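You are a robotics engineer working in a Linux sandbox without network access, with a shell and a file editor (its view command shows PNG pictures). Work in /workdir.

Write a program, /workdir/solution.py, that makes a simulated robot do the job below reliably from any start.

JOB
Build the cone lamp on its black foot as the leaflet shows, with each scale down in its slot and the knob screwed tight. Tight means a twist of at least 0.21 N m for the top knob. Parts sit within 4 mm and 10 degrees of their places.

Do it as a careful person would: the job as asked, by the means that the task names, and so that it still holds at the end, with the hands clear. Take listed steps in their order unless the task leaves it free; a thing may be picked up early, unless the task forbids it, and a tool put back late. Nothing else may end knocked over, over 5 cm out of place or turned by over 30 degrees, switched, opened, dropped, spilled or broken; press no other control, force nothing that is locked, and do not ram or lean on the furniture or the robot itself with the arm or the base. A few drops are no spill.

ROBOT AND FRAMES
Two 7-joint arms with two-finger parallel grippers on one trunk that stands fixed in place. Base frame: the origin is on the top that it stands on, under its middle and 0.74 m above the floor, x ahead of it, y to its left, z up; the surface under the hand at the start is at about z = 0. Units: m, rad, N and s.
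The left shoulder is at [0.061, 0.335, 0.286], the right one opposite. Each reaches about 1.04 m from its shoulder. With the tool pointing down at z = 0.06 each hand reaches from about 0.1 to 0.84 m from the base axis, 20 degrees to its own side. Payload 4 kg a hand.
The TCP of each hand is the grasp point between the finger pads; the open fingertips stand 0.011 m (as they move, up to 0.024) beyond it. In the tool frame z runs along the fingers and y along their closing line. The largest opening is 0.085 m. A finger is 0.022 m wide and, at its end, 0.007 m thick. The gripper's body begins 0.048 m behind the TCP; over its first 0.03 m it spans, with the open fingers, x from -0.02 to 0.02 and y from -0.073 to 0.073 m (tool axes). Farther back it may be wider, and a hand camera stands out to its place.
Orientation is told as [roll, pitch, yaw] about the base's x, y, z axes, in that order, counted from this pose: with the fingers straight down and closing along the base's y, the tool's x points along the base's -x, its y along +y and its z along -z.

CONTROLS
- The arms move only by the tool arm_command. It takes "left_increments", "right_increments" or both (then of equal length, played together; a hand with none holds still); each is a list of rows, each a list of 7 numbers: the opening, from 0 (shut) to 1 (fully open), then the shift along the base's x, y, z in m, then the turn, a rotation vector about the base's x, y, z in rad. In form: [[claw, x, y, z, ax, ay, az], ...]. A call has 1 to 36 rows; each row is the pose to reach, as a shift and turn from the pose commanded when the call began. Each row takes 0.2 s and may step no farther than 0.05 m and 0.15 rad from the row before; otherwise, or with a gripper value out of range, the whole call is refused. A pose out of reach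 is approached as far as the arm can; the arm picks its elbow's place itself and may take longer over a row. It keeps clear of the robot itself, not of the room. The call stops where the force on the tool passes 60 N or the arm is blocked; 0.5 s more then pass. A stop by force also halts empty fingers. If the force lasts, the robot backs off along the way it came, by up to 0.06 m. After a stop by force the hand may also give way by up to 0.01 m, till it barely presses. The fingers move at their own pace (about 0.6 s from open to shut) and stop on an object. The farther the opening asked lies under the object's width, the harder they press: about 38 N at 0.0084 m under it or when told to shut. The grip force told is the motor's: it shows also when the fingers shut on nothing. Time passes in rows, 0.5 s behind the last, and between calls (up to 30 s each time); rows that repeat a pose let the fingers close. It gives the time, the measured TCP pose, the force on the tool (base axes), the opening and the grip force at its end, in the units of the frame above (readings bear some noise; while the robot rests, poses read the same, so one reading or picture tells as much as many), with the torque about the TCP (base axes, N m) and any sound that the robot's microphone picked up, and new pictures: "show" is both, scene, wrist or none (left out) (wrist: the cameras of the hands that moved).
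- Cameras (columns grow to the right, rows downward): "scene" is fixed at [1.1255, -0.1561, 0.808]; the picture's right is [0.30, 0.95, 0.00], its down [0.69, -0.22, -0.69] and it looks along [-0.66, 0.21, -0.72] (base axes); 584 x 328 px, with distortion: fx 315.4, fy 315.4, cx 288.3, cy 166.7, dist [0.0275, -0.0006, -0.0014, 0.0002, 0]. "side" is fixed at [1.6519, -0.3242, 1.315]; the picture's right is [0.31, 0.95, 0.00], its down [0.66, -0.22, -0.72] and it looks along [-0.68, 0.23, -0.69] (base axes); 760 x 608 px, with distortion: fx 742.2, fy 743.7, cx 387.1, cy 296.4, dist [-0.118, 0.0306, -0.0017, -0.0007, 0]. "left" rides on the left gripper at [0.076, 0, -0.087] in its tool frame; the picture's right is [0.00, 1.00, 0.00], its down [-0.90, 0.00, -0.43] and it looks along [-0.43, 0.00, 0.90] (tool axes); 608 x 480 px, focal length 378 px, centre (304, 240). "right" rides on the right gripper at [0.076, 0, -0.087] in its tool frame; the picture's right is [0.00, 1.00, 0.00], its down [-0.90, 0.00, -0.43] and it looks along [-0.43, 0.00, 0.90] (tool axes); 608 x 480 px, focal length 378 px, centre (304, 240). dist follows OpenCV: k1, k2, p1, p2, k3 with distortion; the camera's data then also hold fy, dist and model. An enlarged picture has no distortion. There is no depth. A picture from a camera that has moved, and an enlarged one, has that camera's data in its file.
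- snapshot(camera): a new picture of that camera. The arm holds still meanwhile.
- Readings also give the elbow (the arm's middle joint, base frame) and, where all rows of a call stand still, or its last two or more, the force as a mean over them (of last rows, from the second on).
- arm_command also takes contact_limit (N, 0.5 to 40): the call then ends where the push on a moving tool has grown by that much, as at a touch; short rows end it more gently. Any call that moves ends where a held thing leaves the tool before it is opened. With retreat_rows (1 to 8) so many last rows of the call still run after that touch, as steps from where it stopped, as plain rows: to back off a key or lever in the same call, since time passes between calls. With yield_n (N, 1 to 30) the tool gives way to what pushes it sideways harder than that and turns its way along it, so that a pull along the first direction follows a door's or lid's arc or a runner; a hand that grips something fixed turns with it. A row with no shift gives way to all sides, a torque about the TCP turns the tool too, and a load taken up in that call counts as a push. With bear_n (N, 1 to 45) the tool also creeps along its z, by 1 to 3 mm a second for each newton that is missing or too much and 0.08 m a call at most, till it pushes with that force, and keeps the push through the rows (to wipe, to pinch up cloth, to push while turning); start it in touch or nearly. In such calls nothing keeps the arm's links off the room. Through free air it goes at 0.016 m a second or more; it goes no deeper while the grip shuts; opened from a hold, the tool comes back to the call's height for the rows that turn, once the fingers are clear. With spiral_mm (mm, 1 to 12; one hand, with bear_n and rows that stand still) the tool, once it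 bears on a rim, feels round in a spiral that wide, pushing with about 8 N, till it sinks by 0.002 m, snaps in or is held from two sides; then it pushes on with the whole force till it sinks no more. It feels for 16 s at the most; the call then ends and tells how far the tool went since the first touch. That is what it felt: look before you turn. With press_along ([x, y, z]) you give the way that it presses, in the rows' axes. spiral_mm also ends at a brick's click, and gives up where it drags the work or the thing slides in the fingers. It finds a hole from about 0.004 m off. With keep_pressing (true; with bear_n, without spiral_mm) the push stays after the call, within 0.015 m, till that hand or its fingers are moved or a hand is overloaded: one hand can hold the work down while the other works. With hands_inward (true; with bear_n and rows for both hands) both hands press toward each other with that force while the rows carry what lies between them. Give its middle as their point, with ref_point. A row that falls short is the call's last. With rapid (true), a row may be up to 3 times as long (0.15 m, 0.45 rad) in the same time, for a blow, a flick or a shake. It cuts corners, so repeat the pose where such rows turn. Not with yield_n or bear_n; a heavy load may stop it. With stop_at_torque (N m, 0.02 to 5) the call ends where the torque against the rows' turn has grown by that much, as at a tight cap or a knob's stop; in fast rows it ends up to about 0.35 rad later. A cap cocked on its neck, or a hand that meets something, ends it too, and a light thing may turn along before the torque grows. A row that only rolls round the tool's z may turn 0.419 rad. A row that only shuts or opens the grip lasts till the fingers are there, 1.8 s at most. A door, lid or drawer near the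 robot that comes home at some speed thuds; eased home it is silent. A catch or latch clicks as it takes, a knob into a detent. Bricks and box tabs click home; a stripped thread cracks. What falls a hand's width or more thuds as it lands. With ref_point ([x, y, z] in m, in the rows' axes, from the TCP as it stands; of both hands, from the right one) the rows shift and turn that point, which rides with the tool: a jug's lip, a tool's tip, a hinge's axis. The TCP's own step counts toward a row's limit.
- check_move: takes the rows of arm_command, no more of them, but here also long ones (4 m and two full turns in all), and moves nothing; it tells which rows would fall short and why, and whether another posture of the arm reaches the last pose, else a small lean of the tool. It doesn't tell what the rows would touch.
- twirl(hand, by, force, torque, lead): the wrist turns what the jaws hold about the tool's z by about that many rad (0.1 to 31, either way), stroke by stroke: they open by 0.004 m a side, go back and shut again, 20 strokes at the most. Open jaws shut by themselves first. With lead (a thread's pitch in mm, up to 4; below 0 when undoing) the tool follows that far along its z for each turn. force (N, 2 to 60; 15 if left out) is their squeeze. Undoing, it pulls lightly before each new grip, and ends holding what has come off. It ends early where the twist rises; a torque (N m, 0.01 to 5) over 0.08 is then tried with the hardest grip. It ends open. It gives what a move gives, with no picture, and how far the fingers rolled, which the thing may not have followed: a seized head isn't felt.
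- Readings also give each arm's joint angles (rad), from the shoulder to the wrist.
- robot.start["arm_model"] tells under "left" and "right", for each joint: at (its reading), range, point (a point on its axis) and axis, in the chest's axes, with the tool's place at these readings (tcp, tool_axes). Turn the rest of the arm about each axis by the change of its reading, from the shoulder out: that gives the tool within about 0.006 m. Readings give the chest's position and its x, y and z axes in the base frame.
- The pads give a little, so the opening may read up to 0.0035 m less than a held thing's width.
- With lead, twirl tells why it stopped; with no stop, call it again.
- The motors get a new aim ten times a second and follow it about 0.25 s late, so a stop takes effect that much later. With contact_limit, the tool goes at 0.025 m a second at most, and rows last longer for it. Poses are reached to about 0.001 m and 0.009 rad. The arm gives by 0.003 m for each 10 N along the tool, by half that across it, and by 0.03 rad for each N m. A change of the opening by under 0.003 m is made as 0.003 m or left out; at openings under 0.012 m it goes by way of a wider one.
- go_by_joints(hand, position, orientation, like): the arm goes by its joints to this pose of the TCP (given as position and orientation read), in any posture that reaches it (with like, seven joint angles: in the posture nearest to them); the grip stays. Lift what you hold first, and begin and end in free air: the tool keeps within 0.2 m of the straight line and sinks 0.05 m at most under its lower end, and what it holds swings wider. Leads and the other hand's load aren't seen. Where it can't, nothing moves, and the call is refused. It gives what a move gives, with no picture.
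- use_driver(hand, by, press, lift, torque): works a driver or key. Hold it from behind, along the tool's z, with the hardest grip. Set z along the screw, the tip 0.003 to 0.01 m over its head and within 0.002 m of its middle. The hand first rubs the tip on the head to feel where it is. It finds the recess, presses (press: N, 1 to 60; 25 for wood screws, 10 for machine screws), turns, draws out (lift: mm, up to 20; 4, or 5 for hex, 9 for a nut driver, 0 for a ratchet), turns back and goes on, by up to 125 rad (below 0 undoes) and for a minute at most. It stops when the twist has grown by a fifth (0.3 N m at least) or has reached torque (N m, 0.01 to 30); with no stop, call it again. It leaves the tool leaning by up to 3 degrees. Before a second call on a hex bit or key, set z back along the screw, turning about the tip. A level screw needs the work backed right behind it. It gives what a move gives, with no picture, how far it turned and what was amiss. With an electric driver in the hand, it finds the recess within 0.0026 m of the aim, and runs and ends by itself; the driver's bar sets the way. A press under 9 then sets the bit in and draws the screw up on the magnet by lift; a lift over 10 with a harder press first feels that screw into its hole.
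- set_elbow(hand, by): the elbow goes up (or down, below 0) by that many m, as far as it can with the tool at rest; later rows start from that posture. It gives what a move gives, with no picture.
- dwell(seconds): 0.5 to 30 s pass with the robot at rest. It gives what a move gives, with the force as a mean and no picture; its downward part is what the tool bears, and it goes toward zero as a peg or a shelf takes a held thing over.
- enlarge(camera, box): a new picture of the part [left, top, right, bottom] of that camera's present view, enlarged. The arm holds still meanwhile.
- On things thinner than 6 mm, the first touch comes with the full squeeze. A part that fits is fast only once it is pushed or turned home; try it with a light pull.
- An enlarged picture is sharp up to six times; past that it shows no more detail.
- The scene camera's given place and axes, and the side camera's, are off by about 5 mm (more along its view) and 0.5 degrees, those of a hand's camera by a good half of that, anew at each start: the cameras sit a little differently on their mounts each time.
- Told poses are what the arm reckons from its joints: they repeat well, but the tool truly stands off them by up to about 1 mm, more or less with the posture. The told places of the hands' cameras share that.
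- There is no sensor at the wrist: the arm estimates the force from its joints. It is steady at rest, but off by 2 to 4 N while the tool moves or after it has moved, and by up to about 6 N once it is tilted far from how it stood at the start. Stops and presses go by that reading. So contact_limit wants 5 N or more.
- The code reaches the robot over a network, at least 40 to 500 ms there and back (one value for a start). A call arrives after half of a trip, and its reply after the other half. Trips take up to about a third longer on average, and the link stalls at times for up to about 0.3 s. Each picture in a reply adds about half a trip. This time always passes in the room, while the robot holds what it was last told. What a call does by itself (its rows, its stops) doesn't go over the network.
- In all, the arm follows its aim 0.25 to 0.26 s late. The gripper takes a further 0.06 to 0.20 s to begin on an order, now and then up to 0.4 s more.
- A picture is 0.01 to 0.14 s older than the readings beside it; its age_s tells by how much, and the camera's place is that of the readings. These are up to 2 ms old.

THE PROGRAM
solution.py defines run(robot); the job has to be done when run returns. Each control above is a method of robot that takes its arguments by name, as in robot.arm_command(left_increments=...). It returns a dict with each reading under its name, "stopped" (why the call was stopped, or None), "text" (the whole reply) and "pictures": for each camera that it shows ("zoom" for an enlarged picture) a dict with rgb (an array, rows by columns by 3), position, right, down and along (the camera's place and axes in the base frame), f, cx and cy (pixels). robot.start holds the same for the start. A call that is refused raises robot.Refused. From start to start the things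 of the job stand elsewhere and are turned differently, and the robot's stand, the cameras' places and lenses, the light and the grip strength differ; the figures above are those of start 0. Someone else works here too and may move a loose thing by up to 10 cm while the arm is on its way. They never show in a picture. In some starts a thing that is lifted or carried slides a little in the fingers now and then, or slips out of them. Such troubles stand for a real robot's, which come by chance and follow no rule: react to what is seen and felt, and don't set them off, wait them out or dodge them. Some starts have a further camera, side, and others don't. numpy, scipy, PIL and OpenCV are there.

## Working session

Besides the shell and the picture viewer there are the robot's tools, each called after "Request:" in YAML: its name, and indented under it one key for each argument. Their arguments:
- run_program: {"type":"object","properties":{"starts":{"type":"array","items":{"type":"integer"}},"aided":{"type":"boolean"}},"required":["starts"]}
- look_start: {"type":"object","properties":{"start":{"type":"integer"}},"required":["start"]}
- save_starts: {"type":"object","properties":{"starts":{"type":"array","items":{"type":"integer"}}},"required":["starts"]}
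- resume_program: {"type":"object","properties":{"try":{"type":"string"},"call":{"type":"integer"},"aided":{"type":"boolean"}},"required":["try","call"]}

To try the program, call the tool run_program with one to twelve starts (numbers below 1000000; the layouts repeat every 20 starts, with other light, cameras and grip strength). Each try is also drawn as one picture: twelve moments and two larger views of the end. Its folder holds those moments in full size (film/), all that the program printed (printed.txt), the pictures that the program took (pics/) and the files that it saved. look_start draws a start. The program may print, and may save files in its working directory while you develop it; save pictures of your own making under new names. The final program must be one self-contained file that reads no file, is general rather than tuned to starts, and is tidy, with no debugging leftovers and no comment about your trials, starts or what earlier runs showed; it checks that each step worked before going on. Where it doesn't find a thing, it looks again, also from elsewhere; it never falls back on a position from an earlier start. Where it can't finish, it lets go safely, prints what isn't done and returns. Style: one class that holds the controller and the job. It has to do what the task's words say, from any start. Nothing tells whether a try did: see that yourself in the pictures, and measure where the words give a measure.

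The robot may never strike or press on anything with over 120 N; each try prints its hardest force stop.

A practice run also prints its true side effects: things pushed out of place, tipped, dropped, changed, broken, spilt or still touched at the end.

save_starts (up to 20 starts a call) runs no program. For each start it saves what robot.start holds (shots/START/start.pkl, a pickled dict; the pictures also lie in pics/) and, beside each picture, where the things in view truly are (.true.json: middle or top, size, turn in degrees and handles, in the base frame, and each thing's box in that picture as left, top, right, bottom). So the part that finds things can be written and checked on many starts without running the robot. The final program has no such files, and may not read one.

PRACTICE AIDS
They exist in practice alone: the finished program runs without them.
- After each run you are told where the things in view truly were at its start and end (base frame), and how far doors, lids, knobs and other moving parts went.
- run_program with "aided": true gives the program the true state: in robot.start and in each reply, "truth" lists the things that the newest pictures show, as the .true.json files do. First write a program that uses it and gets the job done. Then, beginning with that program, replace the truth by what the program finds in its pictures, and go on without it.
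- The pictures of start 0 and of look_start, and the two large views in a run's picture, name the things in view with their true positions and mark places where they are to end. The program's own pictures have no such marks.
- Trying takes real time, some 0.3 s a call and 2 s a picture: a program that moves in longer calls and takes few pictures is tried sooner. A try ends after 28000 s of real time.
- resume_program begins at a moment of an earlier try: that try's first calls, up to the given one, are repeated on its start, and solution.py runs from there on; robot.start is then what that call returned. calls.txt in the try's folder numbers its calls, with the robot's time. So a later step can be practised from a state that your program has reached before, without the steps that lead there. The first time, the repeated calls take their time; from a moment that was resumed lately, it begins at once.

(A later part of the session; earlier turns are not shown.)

```bash
cd /workdir; cat src/c_vision.py src/d_arm.py
```

```text
# ---------------------------------------------------------------- pictures

NO_FIT = Record(T=pose(), share=0.0, count=0)


def faces_of(things):
    return [carry(thing.T, thing.shape.faces) for thing in things]


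def project(view, points):
    seen = (points - view.T[:3, 3]) @ view.T[:3, :3]
    return seen[..., :2] / np.maximum(seen[..., 2:], 1e-3) * view.f + view.centre


def onto(view, pixels, height):
    """Where the rays of pixels meet a level plane."""
    rays = np.c_[(pixels - view.centre) / view.f, np.ones(len(pixels))] @ view.T[:3, :3].T
    return view.T[:3, 3] + rays * (height - view.T[2, 3]) / rays[:, 2:]


def inside(view, pixels):
    return ((pixels > 3) & (pixels < np.array(view.rgb.shape[1::-1]) - 4)).all(-1)


def covered(view, points, faces):
    """Which points lie behind one of the triangles."""
    eye = view.T[:3, 3]
    if not len(points):
        return np.zeros(0, bool)
    pixels, corners = project(view, points), project(view, faces)
    corners = faces[((corners.max(1) > pixels.min(0)) & (corners.min(1) < pixels.max(0))).all(1)] - eye
    planes = np.cross(corners[:, [1, 2, 0]], corners[:, [2, 0, 1]])
    volume = (planes[:, 0] * corners[:, 0]).sum(1)
    planes = (planes / np.where(np.abs(volume) < 1e-14, np.inf, volume)[:, None, None]).astype(np.float32)
    rays = (points - eye - 1.5 * MM * unit(points - eye)).astype(np.float32)
    a, b, c = (rays @ planes[:, k].T for k in range(3))
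    return ((a > 0) & (b > 0) & (c > 0) & (a + b + c > 1)).any(1)


def visible(view, shape, T, others=()):
    """The edge samples of a shape that show in a view, and not end on."""
    sight = unit(carry(inv(T), view.T[None, :3, 3]) - shape.edges[:, :3])
    along, one_side, other_side = (shape.edges[:, 3:12].reshape(-1, 3, 3) * sight[:, None]).sum(2).T
    edges = shape.edges[(one_side * other_side <= 0) & (np.abs(along) < 0.993)]
    edges = evenly(edges[inside(view, project(view, carry(T, edges[:, :3])))], 400)
    faces = np.concatenate([carry(T, shape.faces), view.fingers, *others])
    return edges[~covered(view, carry(T, edges[:, :3]), faces)]


def traced(view, edges, T):
    """The pixels of edge samples and their normals in the picture."""
    local = (inv(view.T) @ T).astype(np.float32)
    seen = carry(local, edges[:, :3].astype(np.float32))
    tangent = edges[:, 3:6].astype(np.float32) @ np.swapaxes(local[..., :3, :3], -1, -2)
    flat = seen[..., :2] / np.maximum(seen[..., 2:], 1e-3)
    along = unit(tangent[..., :2] - flat * tangent[..., 2:])
    return flat * np.float32(view.f) + view.centre.astype(np.float32), along[..., ::-1] * np.float32([-1, 1])


def contrast(change, tone):
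    return length(change) * (tone * (change[..., 0] + change[..., 1]) >= 0)


def resolution(view, T):
    """Pixels to the metre at a pose."""
    return view.f / max((T[:3, 3] - view.T[:3, 3]) @ view.T[:3, 2], 0.02)


def support(view, edges, poses, slack):
    """For many poses, how well the picture has edges within some pixels of the samples."""
    shrink = 2 ** max(0, round(np.log2(max(slack, 1e-3)) * 2) / 2)
    if shrink not in view.slopes:
        small = cv2.resize(view.root, None, fx=1 / shrink, fy=1 / shrink, interpolation=cv2.INTER_AREA)
        small = cv2.GaussianBlur(small, (0, 0), 0.6)
        view.slopes[shrink] = [cv2.Sobel(small, cv2.CV_32F, k, 1 - k) / 4 for k in (1, 0)]
    scores = []
    for chunk in np.array_split(poses, len(poses) // 2000 + 1):
        pixels, normal = traced(view, edges, chunk)
        spots = ((pixels + 0.5) / shrink - 0.5).astype(np.float32)
        gx, gy = (cv2.remap(slope, spots, None, cv2.INTER_LINEAR) for slope in view.slopes[shrink])
        nx, ny = normal[..., :1].astype(np.float32), normal[..., 1:].astype(np.float32)
        gain = contrast(gx * nx + gy * ny, edges[:, 12]) - length(gx * ny - gy * nx)
        scores.append((gain / (np.abs(gain) + 1.0)).mean(1))
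    return np.concatenate(scores)


def probe(view, edges, T, reach):
    """Looks across each edge sample for the picture's edge: its pixel, normal and strength."""
    pixels, normal = traced(view, edges, T)
    steps = np.arange(-int(reach) - 4, int(reach) + 5)
    lines = pixels[:, None] + steps[:, None] * normal[:, None]
    aside = normal[:, None, ::-1] * [1, -1]
    before, at, after = (cv2.remap(view.root, (lines + k * aside).astype(np.float32), None, cv2.INTER_LINEAR,
                                   borderMode=cv2.BORDER_REPLICATE) for k in (-1.5, 0, 1.5))
    profile = (before + at + after) / 3
    strength = contrast(profile[:, 2:] - profile[:, :-2], edges[:, 12:])
    askew = length(after - before)[:, 2:-2]
    peaks = (strength[:, 1:-1] >= strength[:, 2:]) & (strength[:, 1:-1] >= strength[:, :-2])
    clean = np.maximum(strength[:, 1:-1] - 0.8 * askew, 0) * peaks
    likely = np.sqrt(clean) * np.exp(-0.5 * (steps[2:-2] / (0.6 * reach + 0.5)) ** 2)
    best, rows = likely.argmax(1), np.arange(len(edges))
    a, b, c = (strength[rows, best + k] for k in range(3))
    offset = steps[best + 2] + np.clip(0.5 * (a - c) / np.minimum(a - 2 * b + c, -1e-6), -0.5, 0.5)
    return pixels + offset[:, None] * normal, normal, clean[rows, best]


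def misfit(view, edges, T, found):
    return ((project(view, carry(T, edges[:, :3])) - found[0]) * found[1]).sum(-1)


def plausible(shape, T, views, others):
    """Whether a loose shape is above the table, and a view shows a fair part of it about as red as it should be."""
    if not hasattr(shape, "redness"):
        return True
    samples, faces, redness = carry(T, evenly(shape.cloud, 150)), [carry(T, shape.faces), *others], []
    for view in views:
        points = samples[inside(view, project(view, samples))]
        points = points[~covered(view, points, np.concatenate([view.fingers, *faces]))]
        columns, rows = np.round(project(view, points)).astype(int).T
        redness.append(2 * np.log(view.root[rows, columns, 0] / view.root[rows, columns, 1]))
    low, high = shape.redness
    return (samples[:, 2].min() > -6 * MM and max(map(len, redness)) > 18
            and low < np.percentile(np.concatenate(redness), 65) < high)


def refine(shape, T, views, give, slack, others=()):
    """Fits a pose to the edges in the views.

    give tells how far each of the pose's own six coordinates may plausibly change. The result
    holds the pose, the number of edge samples that should show and the share of them that do.
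    """
    steps = pose(*(1e-5 * np.vstack([np.zeros(6), np.eye(6)])).T)
    prior, change, start = np.diag(np.asarray(give, float) ** -2), np.zeros(6), T
    for k, part in enumerate((1, 0.7, 0.45, 0.25, 0, 0)):
        if k % 2 == 0:
            shown = [(view, edges) for view in views for edges in [visible(view, shape, T, others)] if len(edges) > 7]
        if not shown:
            return Record(T=start, share=0.0, count=0)
        reaches = [max(2, part * slack * resolution(view, T)) for view, _ in shown]
        found = [probe(view, edges, T, reach) for (view, edges), reach in zip(shown, reaches)]
        width = np.concatenate([np.full(len(f[2]), reach / 4) for f, reach in zip(found, reaches)])
        strength = np.concatenate([f[2] for f in found])
        for _ in range(4):
            trial = start @ pose(*change) @ steps
            errors = np.hstack([misfit(view, edges, trial, f) for (view, edges), f in zip(shown, found)])
            slope = (errors[1:] - errors[0]) / 1e-5
            weight = strength ** 2 / (strength ** 2 + 0.5) / (width ** 2 + errors[0] ** 2) / 4
            change -= np.linalg.solve((slope * weight) @ slope.T + prior, (slope * weight) @ errors[0] + prior @ change)
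        T = start @ pose(*change)
    hits = np.exp(-0.5 * errors[0] ** 2) * np.clip(strength / 0.5 - 0.4, 0, 1)
    return Record(T=T, share=hits.mean(), count=len(hits))


def spots(view, width, height, hue, count, others):
    """The places, at a height, of the most marked spots of a hue and about that width."""
    sigma = width * view.f / max(view.T[2, 3] - height, 0.05) / 2.8
    shrink = max(1.0, sigma / 4)
    shade = np.log(view.root) @ np.float32(hue)
    shade = cv2.resize(shade, None, fx=1 / shrink, fy=1 / shrink, interpolation=cv2.INTER_AREA)
    inner, outer = (cv2.GaussianBlur(shade, (0, 0), k * sigma / shrink) for k in (0.8, 1.3))
    mark = inner - outer
    rows, columns = np.nonzero((mark == cv2.dilate(mark, np.ones((7, 7)))) & (mark > 0.005))
    pixels = (np.c_[columns, rows][np.argsort(-mark[rows, columns])] + 0.5) * shrink - 0.5
    places = onto(view, pixels[:5 * count], height)
    return places[~covered(view, places, np.concatenate([view.fingers, *others]))][:count]


def best_poses(shape, T, guesses, view, slack, count, others=(), edges=None):
    """The few guesses, unlike each other, that the picture supports best."""
    edges = visible(view, shape, T, others) if edges is None else edges
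    if len(edges) < 8 or not len(guesses):
        return [T]
    for samples, keep in ((31, 1500), (150, 100)):
        if len(guesses) > keep or keep == 100:
            scores = support(view, evenly(edges, samples), guesses, slack * resolution(view, T))
            guesses = guesses[np.argsort(-scores)[:keep]]
    chosen = []
    while len(guesses) and len(chosen) < count:
        chosen.append(guesses[0])
        gaps = cKDTree(carry(guesses[0], edges[:, :3])).query(carry(guesses, evenly(edges, 20)[:, :3]))[0]
        guesses = guesses[gaps.mean(1) > slack + MM]
    return chosen


def merit(fit):
    return fit.share * fit.count / (fit.count + 25)


def weight(fit):
    """The merit of a fit to several views, in which much of the shape should show."""
    return fit.share * fit.count / (fit.count + 150)


def locate(shape, T, views, guesses, give, slack, others=()):
    """The best fit among guesses round a pose."""
    starts = best_poses(shape, T, guesses, views[-1], slack, 3, others)
    return max((refine(shape, start, views, give, 2 * slack, others) for start in starts), key=merit)


def detect(shape, views, level, give, others=()):
    """Searches whole pictures for a shape that rests at a level, and gives the best fit."""
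    fits = []
    for rest, mark, width, hue in shape.rests:
        mark = carry(rest, np.array([mark]) * MM)[0]
        lying, upright = pose(*-mark) @ rest, abs(rest[2, 2]) > 0.99
        step = min(7.5 * DEG, 3.5 * MM / norm(carry(lying, shape.edges[:, :3])[:, :2], axis=1).mean())
        fold, stray = shape.fold if upright else 1, (1.5 + width / 7) * MM
        turns = np.arange(0, 2 * np.pi / fold, step) if fold else np.zeros(1)
        shifts = spread(x=(stray, 2.5 * MM) if upright else (shape.height / 3, shape.height / 17), y=(stray, 2.5 * MM))
        above = Record(T=pose(z=0.45, rx=np.pi), f=300, centre=300, rgb=np.zeros((600, 600)), fingers=NO_FACES)
        edges = visible(above, shape, lying)
        for view in views:
            places = spots(view, width * MM, level + mark[2], hue, 40 if upright else 12, others)
            guesses = pose(*places.T)[:, None, None] @ pose(rz=turns)[:, None] @ shifts @ lying
            middle = pose(*onto(view, view.centre[None], level + mark[2])[0])
            for T in best_poses(shape, middle, guesses.reshape(-1, 4, 4), view, 2.5 * MM, 3, edges=edges):
                fits.append(refine(shape, T, [view], give, 5 * MM, others))
    likely = (fit for fit in sorted(fits, key=merit, reverse=True) if plausible(shape, fit.T, views, others))
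    fits = [refine(shape, fit.T, views, give, 4 * MM, others) for fit in itertools.islice(likely, 5)]
    fits = [fit for fit in fits if plausible(shape, fit.T, views, others)]
    return max(fits, key=merit, default=NO_FIT)


def unexplained(view, known):
    """The depth of the known things in a view, and for eight directions the way to an edge that is not theirs."""
    slopes = np.array([cv2.Sobel(view.root, cv2.CV_32F, k, 1 - k) for k in (1, 0)])
    gx, gy = np.take_along_axis(slopes, (slopes ** 2).sum(0).argmax(-1)[None, ..., None], -1)[..., 0]
    faint = 70 + 150 * np.median(np.hypot(gx, gy))
    edges = cv2.Canny(np.int16(gx * 100), np.int16(gy * 100), faint, 2 * faint, L2gradient=True)
    depth, screens = np.full(edges.shape, 9, np.float32), faces_of(known)
    for thing in known:
        for pixel in project(view, carry(thing.T, visible(view, thing.shape, thing.T, screens)[:, :3])):
            cv2.circle(edges, np.int32(pixel + 0.5), 3, 0, -1)
        points = carry(thing.T, thing.shape.cloud)
        np.minimum.at(depth, cells_of(view, project(view, points)), (points - view.T[:3, 3]) @ view.T[:3, 2])
    depth = np.pad(cv2.erode(depth, np.ones((5, 5)))[1:-1, 1:-1], 1)
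    for corners in project(view, view.fingers):
        cv2.fillConvexPoly(depth, np.int32(corners), 0)
    askew = np.cos(2 * np.arctan2(gy, gx) - np.arange(8)[:, None, None] * np.pi / 4) < 0.8
    return depth, np.array([cv2.distanceTransform(np.uint8(blank), cv2.DIST_L2, 3) for blank in askew | (edges == 0)])


def cells_of(view, pixels):
    return tuple(np.int32(np.clip(pixels[..., 1 - k] + 0.5, 0, view.rgb.shape[k] - 1)) for k in (0, 1))


def nearness(view, depth, distances, edges, poses, slack):
    """For many poses, how much nearer than by chance the samples in sight lie to such edges."""
    near, scores = np.exp(-0.5 * (distances / slack) ** 2), []
    near -= cv2.GaussianBlur(near.mean(0), (0, 0), 3 * slack + 6)
    for chunk in np.array_split(poses, len(poses) // 2000 + 1):
        pixels, normal = traced(view, edges, chunk)
        direction = np.int32(np.arctan2(normal[..., 1], normal[..., 0]) * (8 / np.pi) + 8.5) % 8
        axis, cells = (inv(view.T) @ chunk)[:, 2], cells_of(view, pixels)
        in_sight = axis[:, :3] @ edges[:, :3].T + axis[:, 3:] < depth[cells] + (5 + slack) * MM
        scores.append((near[(direction, *cells)] * in_sight).mean(1))
    return np.concatenate(scores)


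def likeness(view, depth, shape, poses):
    """For many poses, how much more of the shape in sight has its colour than has not."""
    redness, samples = 2 * np.log(view.root[..., 0] / view.root[..., 1]), evenly(shape.cloud, 12)
    alike = np.float32((shape.redness[0] < redness) & (redness < shape.redness[1]))
    alike -= cv2.blur(alike, (151, 151)) + 0.3
    points = carry(poses, samples)
    cells = cells_of(view, project(view, points))
    return (alike[cells] * ((points - view.T[:3, 3]) @ view.T[:3, 2] < depth[cells] - 3 * MM)).mean(1)


def tumbled(shape, views, spot, reach, perches, known, chance):
    """Fits of a shape that may lie any way: on the mat within reach of a spot, or caught on a perch."""
    middle, flips = pose(*shape.cloud.mean(0)), pose(0, 0, 0, *np.pi * np.linalg.eigh(np.cov(shape.cloud.T))[1])
    centred, maps = moved(inv(middle), shape), [(view, *unexplained(view, known)) for view in views]
    edges = evenly(thinned(centred.edges[~centred.edges[:, 6:12].any(1)], 10 * MM), 36)
    lying, hull, centred.redness = any_way(chance, 250000), thinned(centred.cloud, 15 * MM), shape.redness
    lying[:, :2, 3] = chance.normal(spot, reach, (len(lying), 2))
    lying[:, 2, 3] = MAT_TOP - (lying[:, 2, :3] @ hull.T).min(1)
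    caught = [T @ pose(*chance.normal(0, (0.008, 0.008, 0.004, 0.2, 0.5, 0.3), (30000, 6)).T) @ middle for T in perches]
    fits, screens = [], faces_of(known)
    for poses in (lying, np.concatenate(caught)):
        for slack, keep in ((8, 1500), (6, 1200), (5, 800), (4, 600), (3, 400), (2, 300), (1.5, 12)):
            poses = poses[(poses[:, 2, :3] @ hull.T + poses[:, 2, 3:]).min(1) > -2 * MM]
            scores = [nearness(*seen, edges, poses, slack) + 0.7 * likeness(*seen[:2], centred, poses) for seen in maps]
            poses = poses[np.argsort(-sum(scores))]
            kinds = np.round(np.c_[poses[:, :3, 3] / 0.015, 1.5 * poses[:, :3, 0], 1.5 * poses[:, :3, 2]])
            best = poses[np.sort(np.unique(kinds, axis=0, return_index=True)[1])[:keep]]
            jolts = chance.normal(0, np.repeat([0.5 * MM, 0.016], 3) * slack, (30, len(best), 6))
            poses = np.concatenate([best, *(best @ flips[:, None]), *(best @ pose(*np.moveaxis(jolts, -1, 0)))])
        fits += [refine(shape, T @ inv(middle), views, np.repeat([5 * MM, 0.1], 3), 3 * MM, screens) for T in best]
    taken = cKDTree(np.concatenate([carry(thing.T, thing.shape.cloud) for thing in known]))
    return [fit for fit in fits if np.median(taken.query(carry(fit.T, shape.cloud))[0]) > 4 * MM
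            and plausible(shape, fit.T, views, screens)]


# ---------------------------------------------------------------- the arm, with its elbow up

UPPER_ARM, FOREARM, WRIST = 0.421, 0.3143, 0.3095
ARM_BALLS = np.tile([0, 0, 0, 0.05, 0.04], (5, 1))
ELBOW_UP = [0, 0.2, 0, 1.4, 0, 1.6, 0.4]


def forearm_axes(wrist):
    """The forearm's frame for a wrist given from the shoulder as (azimuth, distance, height)."""
    azimuth, out, up = np.moveaxis(wrist, -1, 0)
    span = np.hypot(out, up)
    bend = np.arccos(np.clip((span ** 2 + FOREARM ** 2 - UPPER_ARM ** 2) / (2 * span * FOREARM), -1, 1))
    return pose(rz=azimuth) @ pose(ry=np.pi / 2 - np.arctan2(up, out) + bend) @ pose(rz=np.pi)


def posture(shoulder, T):
    """For tool poses: the wrist's azimuth, distance and height, and its three joints' angles."""
    x, y, z = np.moveaxis(T[..., :3, 3] - WRIST * T[..., :3, 2] - shoulder, -1, 0)
    wrist = np.stack([np.arctan2(y, x), np.hypot(x, y), z], -1)
    R = np.swapaxes(forearm_axes(wrist), -1, -2)[..., :3, :3] @ T[..., :3, :3]
    joints = [np.arctan2(-R[..., 1, 2], -R[..., 0, 2]), lean(R), np.arctan2(-R[..., 2, 1], R[..., 2, 0])]
    return np.concatenate([wrist, np.stack(joints, -1)], -1)


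def tool_pose(shoulder, six):
    azimuth, out, up, swing, bend, roll = np.moveaxis(six, -1, 0)
    return (pose(*shoulder) @ pose(out * np.cos(azimuth), out * np.sin(azimuth), up) @ forearm_axes(six[..., :3])
            @ pose(rz=swing) @ pose(ry=-bend) @ pose(rz=roll) @ pose(z=WRIST))


def arm_points(shoulder, T):
    """For tool poses: five points along the upper arm and the forearm."""
    wrist = T[..., :3, 3] - WRIST * T[..., :3, 2]
    elbow = wrist - FOREARM * forearm_axes(posture(shoulder, T)[..., :3])[..., :3, 2]
    stops = (shoulder, 0.6), (shoulder, 0.4), (shoulder, 0.2), (wrist, 0), (wrist, 0.4)
    return np.stack([elbow + part * (end - elbow) for end, part in stops], -2)


def strain(shoulder, T):
    """A cost that grows as poses near the arm's limits, and is infinite beyond them."""
    azimuth, out, up, swing, bend, roll = np.moveaxis(posture(shoulder, T), -1, 0)
    span, across = np.hypot(out, up), -np.sign(shoulder[1]) * azimuth
    far_across = np.interp(out, (0.3, 0.4, 0.5, 0.6), (1.25, 1.38, 1.38, 1.25))  # between the trunk and the other arm
    spare = np.array([(0.722 - span) / 0.03, (span - 0.255) / 0.03, (out - 0.13) / 0.05, (1.97 - bend) / 0.3,
                      (bend - 0.2) / 0.3, (2.0 - np.abs(swing)) / 1.0, (3.13 - np.abs(roll)) / 0.7,
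                      (far_across - across) / (far_across - 0.85), (across + 0.8) / 0.3])
    return np.where((spare < 0).any(0), np.inf, (np.maximum(1 - spare, 0) ** 2).sum(0))


def between(A, B, part):
    """The pose, or the poses, that part of the straight way from A to B."""
    shift, spin = (np.multiply.outer(v, part) for v in (B[:3, 3] - A[:3, 3], twist(inv(A) @ B)[3:]))
    return pose(*shift) @ A @ pose(0, 0, 0, *spin)


def line(A, B, step=0.04, turn=0.12):
    """Poses along the straight way from A to B, without A."""
    change = twist(inv(A) @ B)
    count = int(max(norm(change[:3]) / step, norm(change[3:]) / turn)) + 1
    return between(A, B, np.arange(1, count + 1) / count)


def sweep(shoulder, A, B):
    """Poses from A to B along which the wrist's joints turn evenly and the TCP doesn't sag."""
    parts = np.linspace(0, 1, 200)[:, None]
    six = (1 - parts) * posture(shoulder, A) + parts * posture(shoulder, B)
    for _ in range(3):
        six[:, 2] += np.maximum(np.linspace(A[2, 3], B[2, 3], len(six)) - tool_pose(shoulder, six)[:, 2, 3], 0)
    poses = tool_pose(shoulder, six)
    steps = twist(inv(poses[:-1]) @ poses[1:])
    rows = np.cumsum(np.maximum(length(steps[:, :3]) / 0.04, length(steps[:, 3:]) / 0.12))
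    return poses[np.searchsorted(rows, np.linspace(0, rows[-1], int(rows[-1]) + 2)[1:] - 1e-9) + 1]
```

```bash
cd /workdir; sed -n 1,380p src/e_job.py
```

```text
# ---------------------------------------------------------------- the controller and the job

OVERVIEWS = [(0, 0.33, 0.22, 170), (0, 0.56, 0.05, 140), (1, 0.66, -0.16, -170)]
SECOND_VIEWS = [(1, 0.47, -0.15, -135), (0, 0.42, 0.12, 135), (0, 0.62, 0.2, 180), (1, 0.68, 0.0, -150)]
POST_VIEWS = [(135, -25, 0.52), (50, -25, 0.42), (135, -30, 0.39), (215, -30, 0.39), (270, -15, 0.39)]
MISSES = [(0, 0), (0, 0), (1.3, 0), (-1.3, 0), (0, 1.3), (0, -1.3)]
SAFE_HEIGHT, TOO_COSTLY, TWIST = 0.25, 40, 0.35
RESTING = (0.01, 0.01, 0.005, 0.07, 0.07, 0.2)
DESCENT = pose(z=np.arange(6) * 0.025)[:, None]
LANES, WAYS = np.array([-48, -32, -20, -8, 0, 8, 20, 32, 48]) * MM, np.arange(22) * 0.0125


def is_scale(part):
    return any(part.shape is kind for kind in SCALES)


class Lamp:
    """The controller and the job. A step that fails raises RuntimeError."""

    def __init__(self, robot):
        self.robot, self.readings, self.troubles = robot, dict(robot.start), (RuntimeError, ValueError, robot.Refused)
        self.hands = [Record(name=name, side=side, shoulder=np.array([0.0605, side * 0.3354, 0.2857]),
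                             mount=pose(), opening=WIDEST, load=None, hold=None, grips=None)
                      for name, side in zip(HANDS, (1, -1))]
        for hand in self.hands:
            hand.aim, hand.trust = self.tcp(hand), 1
        self.things, self.kit, self.chance, self.misgrips = [], pose(), np.random.default_rng(0), []

    # ------------------------------------------------------------ moving

    def call(self, control, **arguments):
        reply = getattr(self.robot, control)(**arguments)
        self.readings.update(reply)
        for hand in self.hands:
            if hand.load:
                hand.load.T = self.tcp(hand) @ hand.hold
        return reply

    def tcp(self, hand):
        T = pose(*self.readings[f"{hand.name}_position"])
        T[:3, :3] = Rotation.from_euler("xyz", self.readings[f"{hand.name}_orientation"]).as_matrix()
        return T @ tool()

    def width(self, hand):
        return self.readings[f"{hand.name}_opening"]

    def joints(self, hand):
        return self.readings[f"{hand.name}_joint angles"]

    def move(self, hand, poses, **options):
        """Plays poses and tells whether they ran to their end.

        Rows count from the commanded pose, which no reading tells: it is tracked here, and drawn
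        toward the readings after moves through free air.
        """
        poses = np.concatenate([line(a, b, 0.041, 0.125) for a, b in zip([hand.aim, *poses], poses)])
        for chunk in np.array_split(poses, len(poses) // (37 if options else 17) + 1):
            turns = Rotation.from_matrix(chunk[:, :3, :3] @ hand.aim[:3, :3].T).as_rotvec()
            rows = np.c_[np.full(len(chunk), hand.opening / WIDEST), chunk[:, :3, 3] - hand.aim[:3, 3], turns]
            reply = self.call("arm_command", **{f"{hand.name}_increments": rows.tolist()}, **options)
            miss = twist(inv(chunk[-1]) @ self.tcp(hand))
            if hand.load and ("left the tool" in (reply["stopped"] or "")
                              or self.width(hand) < max(hand.grips.width - 6 * MM, SHUT)):
                self.lose(hand)
            if reply["stopped"] or "bear_n" in options or norm(miss[:3]) > 8 * MM or norm(miss[3:]) > 0.045:
                hand.aim, hand.trust = self.tcp(hand), 1
                return False
            hand.trust = min(hand.trust + (not options), 8)
            hand.aim = chunk[-1] @ pose(*(miss * (not options) / hand.trust))
        return True

    def lose(self, hand):
        """Notes that the load has slipped out, and where it has most likely come to rest."""
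        part, hand.load, hand.aim, hand.trust = hand.load, None, self.tcp(hand), 1
        below = [T for T in self.perches(part) if norm((T - part.T)[:2, 3]) < 0.02]
        part.T = below[0] if below else pose(z=MAT_TOP - carry(part.T, part.shape.cloud)[:, 2].min()) @ part.T
        part.seen = False
        self.set_fingers(hand, hand.grips.width + PLAY)
        raise RuntimeError(f"the {part.shape.name} slipped out of the fingers")

    def feel(self, hand, goal, limit=8, step=4 * MM):
        """Goes straight to a pose unless something is touched on the way."""
        start, trust, way = hand.aim, hand.trust, goal[:3, 3] - hand.aim[:3, 3]
        arrived = self.move(hand, line(start, goal, step, 0.03), contact_limit=limit)
        if not arrived and "row's line" in (self.readings["stopped"] or ""):
            part = (hand.aim[:3, 3] - start[:3, 3]) @ way / max(way @ way, 1e-9)
            hand.aim, hand.trust = between(start, goal, part), trust
        return arrived

    def glide(self, hand, goal):
        """Goes slowly and straight to a pose nearby."""
        if not self.move(hand, line(hand.aim, goal, 0.012, 0.05)):
            raise RuntimeError(f"the {hand.name} hand was stopped on its way")

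    def set_fingers(self, hand, opening):
        hand.opening, aim, trust = float(np.clip(opening, 0, WIDEST)), hand.aim, hand.trust
        if self.move(hand, np.array([aim, aim])):
            hand.aim, hand.trust = aim, trust

    def travel(self, hand, goal, opening=None):
        """Goes to a pose through free air, once the other hand is out of the way."""
        for other in self.hands:
            if other is not hand or abs(self.joints(hand)[2]) > (1.2 if hand.load else 0.8):
                self.park(other)
        self.go(hand, goal, opening)
        if not hand.load and abs(self.joints(hand)[2]) > 1.4:
            self.park(hand)
            self.go(hand, goal, opening)

    def park(self, hand):
        """Takes a hand out of the way; an arm whose elbow has swung aside goes there by its joints."""
        position, yaw = [0.42, hand.side * 0.42, 0.4], hand.side * 170 * DEG
        if norm(position - hand.aim[:3, 3]) > 0.03 and abs(self.joints(hand)[2]) < 0.8:
            self.go(hand, pose(*position) @ tool(yaw))
        if abs(self.joints(hand)[2]) > 0.4:
            balls, tree = self.balls(hand, hand.opening), self.obstacles(hand.load)
            self.move(hand, self.risen(hand, hand.aim, balls, tree, 0.36)[None])
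            with contextlib.suppress(self.robot.Refused):
                self.call("go_by_joints", hand=hand.name, position=position, orientation=[0, 0, yaw], like=ELBOW_UP)
                hand.aim, hand.trust = self.tcp(hand), 1
            if norm(position - hand.aim[:3, 3]) > 0.03:
                self.go(hand, pose(*position) @ tool(yaw))

    def go(self, hand, goal, opening=None):
        """Goes to a pose: straight if it is near, else over everything, and by feel where the way is tight."""
        start, tree = hand.aim, self.obstacles(hand.load)
        opening = hand.opening if opening is None else opening
        balls = [self.balls(hand, width) for width in (hand.opening, opening)]
        direct = np.concatenate([[start], line(start, goal, 0.015, 0.06)])
        efforts = self.effort(hand, direct, np.vstack(balls), tree)
        if len(direct) < 9 and efforts.max() <= min(efforts[[0, -1]].max(), 4) + 0.5:
            legs = [(direct[1:], opening)]
        else:
            first, last = (self.risen(hand, T, b, tree) for T, b in zip((start, goal), balls))
            legs = [(line(start, first, 0.03), hand.opening), (sweep(hand.shoulder, first, last), opening),
                    (line(last, goal, 0.02), opening)]
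        for poses, hand.opening in legs:
            tight = self.effort(hand, poses, self.balls(hand, hand.opening), tree).max() > 10
            if not self.move(hand, poses, **({"contact_limit": 20} if tight else {})):
                raise RuntimeError(f"the {hand.name} hand was stopped on its way")

    def risen(self, hand, T, balls, tree, height=SAFE_HEIGHT):
        """The pose over T in which the hand and its load pass over everything."""
        outward = unit(np.r_[T[:2, 3] - hand.shoulder[:2], 0])
        choices = []
        for angle, shift in itertools.product((0, 10, -10, 20, 30, 40), (0, -0.05, 0.05)):
            top = pose(*(T[:3, 3] + shift * outward), *(np.cross(outward, (0, 0, 1)) * angle * DEG))
            top[:3, :3] = top[:3, :3] @ T[:3, :3]
            top[2, 3] += max(height - (carry(top, balls[:, :3])[:, 2] - balls[:, 3]).min(), 0)
            efforts = self.effort(hand, line(T, top, 0.015, 0.06), balls, tree)
            choices.append((np.minimum(efforts, 100).sum() / 3 + abs(angle) / 20 + abs(shift) * 10, top))
        return min(choices, key=lambda choice: choice[0])[1]

    # ------------------------------------------------------------ room

    def off_mat(self, points):
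        return (np.abs(carry(inv(self.kit), points)[..., :2]) - (0.42, 0.172)).max(-1, initial=0)

    def floor(self, points):
        return MAT_TOP * (self.off_mat(points) == 0)

    def obstacles(self, without=None, scene=None):
        clouds = [carry(thing.T, thing.shape.cloud) for thing in scene or self.things if thing is not without]
        return cKDTree(np.concatenate([np.zeros((1, 3)), *clouds]), balanced_tree=False, compact_nodes=False)

    @staticmethod
    def balls(hand, opening):
        if not hand.load:
            return hand_balls(opening)
        points = carry(hand.hold, thinned(hand.load.shape.cloud, 8 * MM))
        return np.vstack([hand_balls(hand.grips.width), np.c_[points, np.tile([0, 6 * MM], (len(points), 1))]])

    def effort(self, hand, tools, balls, tree):
        """For each tool pose, a cost for straining the arm and for coming close to things."""
        cost = strain(hand.shoulder, tools)
        tools = tools[np.isfinite(cost)]
        centres = np.concatenate([carry(tools, balls[:, :3]), arm_points(hand.shoulder, tools)], 1)
        balls = np.vstack([balls, ARM_BALLS])
        gaps = centres[..., 2] - self.floor(centres)
        for size in np.unique(balls[:, 3] + balls[:, 4]):
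            alike = balls[:, 3] + balls[:, 4] == size
            gaps[:, alike] = np.minimum(gaps[:, alike], tree.query(centres[:, alike], distance_upper_bound=size)[0])
        cost[np.isfinite(cost)] += crowding(gaps - balls[:, 3], balls[:, 4])
        return cost

    def doubt(self, tools):
        """For each tool pose, a cost for being like those that have just been tried in vain."""
        return sum(3 * (length(twist(inv(T) @ tools) / np.repeat([0.04, 0.5], 3)) < 1) for T in self.misgrips)

    def plans(self, part, goals, rise, grips=None, scene=None):
        """For each goal, the cheapest way to take a part and bring it down there from rise above."""
        grips = grips or part.shape.grips
        grasps, balls = part.T @ grips.tools, hand_balls(grips.width + PLAY)
        everything, others, there = self.obstacles(None, scene), self.obstacles(part, scene), self.obstacles(part)
        lifts = [(0, 0, 0.045)]
        if not part.seat:
            lifts += [-0.075 * unit(grasps[:, :3, 2] * (1, 1, 0)) + (0, 0, 0.012),
                      0.06 * unit((0, 0, 0.2) - grasps[:, :3, 2]), 0.055 * unit(part.T[:3, 2] + (0, 0, 1.2))]
        lifts = [np.broadcast_to(lift, (len(grasps), 3)) for lift in lifts]
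        stages = [(k / 9, 0) for k in range(10)] + [(1, k * 0.01) for k in range(1, 7)]
        ways = np.array([[k * lift + (0, 0, up) for k, up in stages] for lift in lifts])
        load = carry(part.T, thinned(part.shape.cloud, 8 * MM))
        gaps = others.query(load + ways[:, 2:, :, None], distance_upper_bound=5 * MM)[0].min((1, 3))
        scraping = np.where(gaps < 2.5 * MM, 20, gaps < 5 * MM) * (not part.seat) + np.sign(range(len(lifts)))[:, None]
        best = [Record(cost=np.inf) for _ in goals]
        for hand in self.hands:
            taking = self.effort(hand, pose(*np.moveaxis(ways[:, :10:3], -1, 0)) @ grasps, balls, everything).max(1)
            taking += scraping + self.doubt(grasps) + grips.costs + 0.1 * np.abs(posture(hand.shoulder, grasps)[:, 0])
            fit = np.argsort(taking.min(0))[:50]
            tools = pose(z=np.array([0, 0.5, 1]) * rise)[:, None, None] @ goals[:, None] @ grips.tools[fit]
            totals = self.effort(hand, tools, balls, there).max(0) + taking.min(0)[fit]
            totals += 0.1 * np.abs(posture(hand.shoulder, tools[0])[..., 3:] - (0, 1.2, 0)).sum(-1)
            for k, row in enumerate(totals):
                grip = fit[row.argmin()]
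                if row.min() < best[k].cost:
                    best[k] = Record(cost=row.min(), hand=hand, grips=grips, grip=grips.tools[grip], index=k,
                                     lift=lifts[taking[:, grip].argmin()][grip])
        return best

    def plan(self, *arguments, **options):
        return min(self.plans(*arguments, **options), key=lambda plan: plan.cost)

    def handiest(self, part, kinds):
        """The best plan just to lift a part by one of some kinds of grips; it has no grips if none will do."""
        plans = [self.plan(part, part.T[None], 0.03, kind) for kind in kinds]
        return min([Record(cost=TOO_COSTLY, grips=None), *plans], key=lambda plan: plan.cost)

    def crowd(self, part, over=-1):
        """All but a part as seen from above, with the shade to come, as far as it stands over a height."""
        points = self.obstacles(part, [*self.things, Record(shape=SHADE, T=self.foot.T)]).data[::3]
        return cKDTree(points[points[:, 2] > over, :2])

    def free_places(self, part):
        """Two sets of poses on the mat, well away from everything: upright ones, and ones tilted as the part lay."""
        spots, holders = self.kit @ spread(x=(0.22, 0.02), y=(0.12, 0.02)), [h for h in self.hands if h.load is part]
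        far = np.min([length(spots[:, :2, 3] - hand.shoulder[:2]) for hand in holders or self.hands], 0)
        worth = np.minimum(self.crowd(part).query(spots[:, :2, 3])[0], 0.12) - 0.5 * np.maximum(far - 0.58, 0)
        upright = (spots[np.argsort(-worth)[:3], None] @ pose(z=MAT_TOP, rz=np.arange(12) * 30 * DEG)).reshape(-1, 4, 4)
        tilt = pose(0, 0, 0, *twist(part.origin if holders else part.T)[3:])
        return upright, upright @ pose(z=-carry(tilt, part.shape.cloud)[:, 2].min()) @ tilt

    def shoves(self, part):
        """Frames under a part's weight with x along a push, each with the means to push and the steps that follow."""
        middle = carry(part.T, (HEAD if is_scale(part) else part.shape).cloud).mean(0)
        for frame in pose(*middle[:2], self.floor(middle), rz=heading(self.kit) + np.arange(24) * 15 * DEG):
            points = carry(inv(frame) @ part.T, thinned(part.shape.cloud, 6 * MM))
            if is_scale(part):
                for lane in LANES[(points[:, 1].min() < LANES) & (LANES < points[:, 1].max())]:
                    yield frame, pushers(points, lane), swivels(points, lane, WAYS)
            else:
                yield frame, pushers(points, 0), pose(x=WAYS)
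            if len(part.slots):
                yield frame, hooks(carry(inv(frame) @ part.T, part.slots[:, :3, 3])), pose(x=WAYS)

    def drags(self, part):
        """Ways to slide a part toward open space, not away from the mat; one that may roll stops short of its edge."""
        others, everything, crowd, balls = self.obstacles(part), self.obstacles(), self.crowd(part, 0.04), hand_balls(0)
        load, runout = thinned(part.shape.cloud, 6 * MM), np.array([(0, 0, 0), (0 if is_scale(part) else 0.04, 0, 0)])
        around = np.vstack([(0, 0, 0), 0.08 * pose(rz=np.arange(12) * 30 * DEG)[:, :3, 0]])
        for (frame, means, steps), hand in itertools.product(self.shoves(part), self.hands):
            tree, awkward = others if means.hooked else everything, means.costs + 4 * self.doubt(frame @ means.tools)
            starting = awkward + 4 * self.effort(hand, frame @ means.tools, balls, tree)
            if starting.min() > TOO_COSTLY:
                continue
            fit, poses = np.argsort(starting)[:50], frame @ steps @ inv(frame) @ part.T
            room = others.query(carry(poses, load), distance_upper_bound=0.01)[0].min(1)
            astray = self.off_mat(carry(frame @ steps, runout))
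            barred = (room < min(4 * MM, room[0]) - MM) | (astray.max(1) > astray[0, 0])
            spots = carry(poses, load).mean(1)[:, None] + around
            behind_mat = 0.2 + carry(inv(self.kit), spots)[..., 1]
            cramped = 0.1 - np.clip(np.minimum(crowd.query(spots[..., :2])[0], behind_mat), 0, 0.1)
            remote = np.maximum(np.min([length(spots[:, 0, :2] - h.shoulder[:2]) for h in self.hands], 0) - 0.7, 0)
            ending = 140 * cramped[:, 0] + 90 * cramped.min(1) + 10 * WAYS + 60 * remote
            ends = frame @ np.array([means.tools[fit], means.clear[fit]])
            entry = np.concatenate([np.linspace(*ends, 3), DESCENT[1:] @ ends[1]])
            gaps = free_run(means.tools[fit], carry(inv(frame) @ part.T, load)) * (not means.hooked)
            ways = pose(*np.multiply.outer(frame[:3, 0], WAYS[:, None] + gaps))
            sliding = self.effort(hand, ways @ entry[:None if means.hooked else 1, None], balls, others)
            efforts = np.maximum(sliding[0], self.effort(hand, entry, balls, tree).max(0)) + 100 * barred[:, None]
            costs = 4 * np.maximum(np.maximum.accumulate(efforts), sliding.max(0)) + ending[:, None]
            costs += awkward[fit] + 300 * np.maximum(gaps - 0.03, 0)
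            for far, k in enumerate(costs.argmin(1)[2:], 2):
                if costs[far, k] < TOO_COSTLY and not self.sits(poses[far], part.T, 0.03, 18 * DEG):
                    yield Record(cost=costs[far, k], hand=hand, hooked=means.hooked, ends=ends[:, k],
                                 ways=ways[:far + 1, k], poses=poses[:far + 1])

    def best_drag(self, part):
        """The best way to slide a part, if any, counting in how well it can be taken afterward."""
        kinds = [getattr(part.shape, "steep_grips", part.shape.grips), *part.shape.makeshifts]
        best, least, tried = None, np.inf, [part.T]
        for choice in sorted(self.drags(part), key=lambda choice: choice.cost):
            part.T = choice.poses[-1]
            if choice.cost < least and not any(self.sits(part.T, T, 0.02, 12 * DEG) for T in tried):
                tried.append(part.T)
                cost = choice.cost + self.handiest(part, kinds).cost
                if cost < least:
                    best, least = choice, cost
        part.T = tried[0]
        return best

    # ------------------------------------------------------------ looking

    def look(self, hand, *things, margin=12 * MM):
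        """A picture from a hand's camera: all of it, or enlarged round some things."""
        if things:
            eye = Record(T=self.tcp(hand) @ CAMERA @ hand.mount, f=378.0, centre=np.array([304, 240]))
            pixels = project(eye, np.concatenate([carry(thing.T, thing.shape.cloud) for thing in things]))
            border = margin * resolution(eye, things[0].T)
            low = np.clip(pixels.min(0) - border, 0, (508, 400))
            high = np.clip(pixels.max(0) + border, low + (100, 80), (608, 480))
            picture = self.call("enlarge", camera=hand.name, box=[int(v) for v in (*low, *high)])["pictures"]["zoom"]
        else:
            picture = self.call("snapshot", camera=hand.name)["pictures"][hand.name]
        told = pose(*picture["position"])
        told[:3, :3] = Rotation.from_matrix(np.c_[picture["right"], picture["down"], picture["along"]]).as_matrix()
        return Record(rgb=picture["rgb"], hand=hand, told=told, T=told @ hand.mount, f=picture["f"], slopes={},
                      centre=np.array([picture["cx"], picture["cy"]]) - 0.5,
                      root=cv2.GaussianBlur(np.sqrt(picture["rgb"].astype(np.float32) + 8), (0, 0), 0.8),
                      fingers=carry(self.tcp(hand), finger_faces(self.width(hand))))

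    def station(self, hand, x, y, z, yaw, tilt=-25):
        """Puts a hand's camera at a place; with this tilt it looks straight down."""
        T = tool(yaw * DEG, tilt * DEG)
        self.travel(hand, pose(*((x, y, z) - (T @ CAMERA)[:3, 3])) @ T, WIDEST)

    def overviews(self, stations):
        views = []
        for index, x, y, yaw in stations:
            self.station(self.hands[index], x, y, 0.52, yaw)
            views.append(self.look(self.hands[index]))
        return views

    def screens(self, *without):
        return faces_of(self.others(*without))

    def others(self, *without):
        return [thing for thing in self.things if not any(thing is w for w in without)]

    def add(self, shape, T, seat=None):
        slots = np.array(getattr(shape, "slots", []))
        self.things.append(Record(shape=shape, T=T, seat=seat, seen=True, origin=T, slots=slots))
        return self.things[-1]

    def seated_on(self, base):
        return [thing for thing in self.things if thing.seat is base]

    def shift(self, base, change):
        """Notes that a thing has moved, and all that sits on it."""
        base.T = change @ base.T
        for thing in self.seated_on(base):
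            self.shift(thing, change)

    def calibrate(self, hand):
        """Looks down the post from several sides, to find it and how the camera sits on the hand."""
        views = []
        for yaw, tilt, height in POST_VIEWS:
            self.station(hand, *self.foot.T[:2, 3], height, hand.side * yaw, tilt)
            views.append(self.look(hand, self.foot))
        post, unknowns = self.foot.T, np.zeros(10)
        for reach, turn in ((0.012, 30 * DEG), (0.002, 0)):
            sightings = []
            for view, (shape, height, step) in itertools.product(views, ((FOOT_RIM, 0.0245, 1.5 * MM),
                                                                         (POST_TIP, HEX_TOP, 0.4 * MM))):
                view.T, tip = view.told @ hand.mount, shape is POST_TIP
                guesses = post @ spread(x=(reach, step), y=(reach, step), rz=(turn * tip, 10 * DEG))
                fit = locate(shape, post, [view], guesses, (0.01, 0.01, 0.01, 1e-4, 1e-4, 0.1 if tip else 1e-4), step)
                if fit.share > 0.4:
                    sightings.append(Record(seen=inv(view.T) @ fit.T @ pose(z=height), told=view.told, height=height,
                                            tip=tip, yaw=heading(inv(self.foot.T) @ fit.T)))
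            if min(sum(s.tip == tip for s in sightings) for tip in (True, False)) < 3:
                raise RuntimeError("the post doesn't show clearly")
            unknowns[9] = np.angle(sum(np.exp(6j * s.yaw) for s in sightings if s.tip)) / 6
            unknowns = least_squares(self.post_errors, unknowns, x_scale=1e-3, loss="soft_l1", args=(sightings,)).x
            hand.mount, post = pose(*unknowns[:6]), self.foot.T @ pose(*unknowns[6:9], rz=unknowns[9])
        self.foot.T = pose(*post[:2, 3], rz=heading(post))

    def post_errors(self, unknowns, sightings):
        mount, post = pose(*unknowns[:6]), self.foot.T @ pose(*unknowns[6:9], rz=unknowns[9])
```

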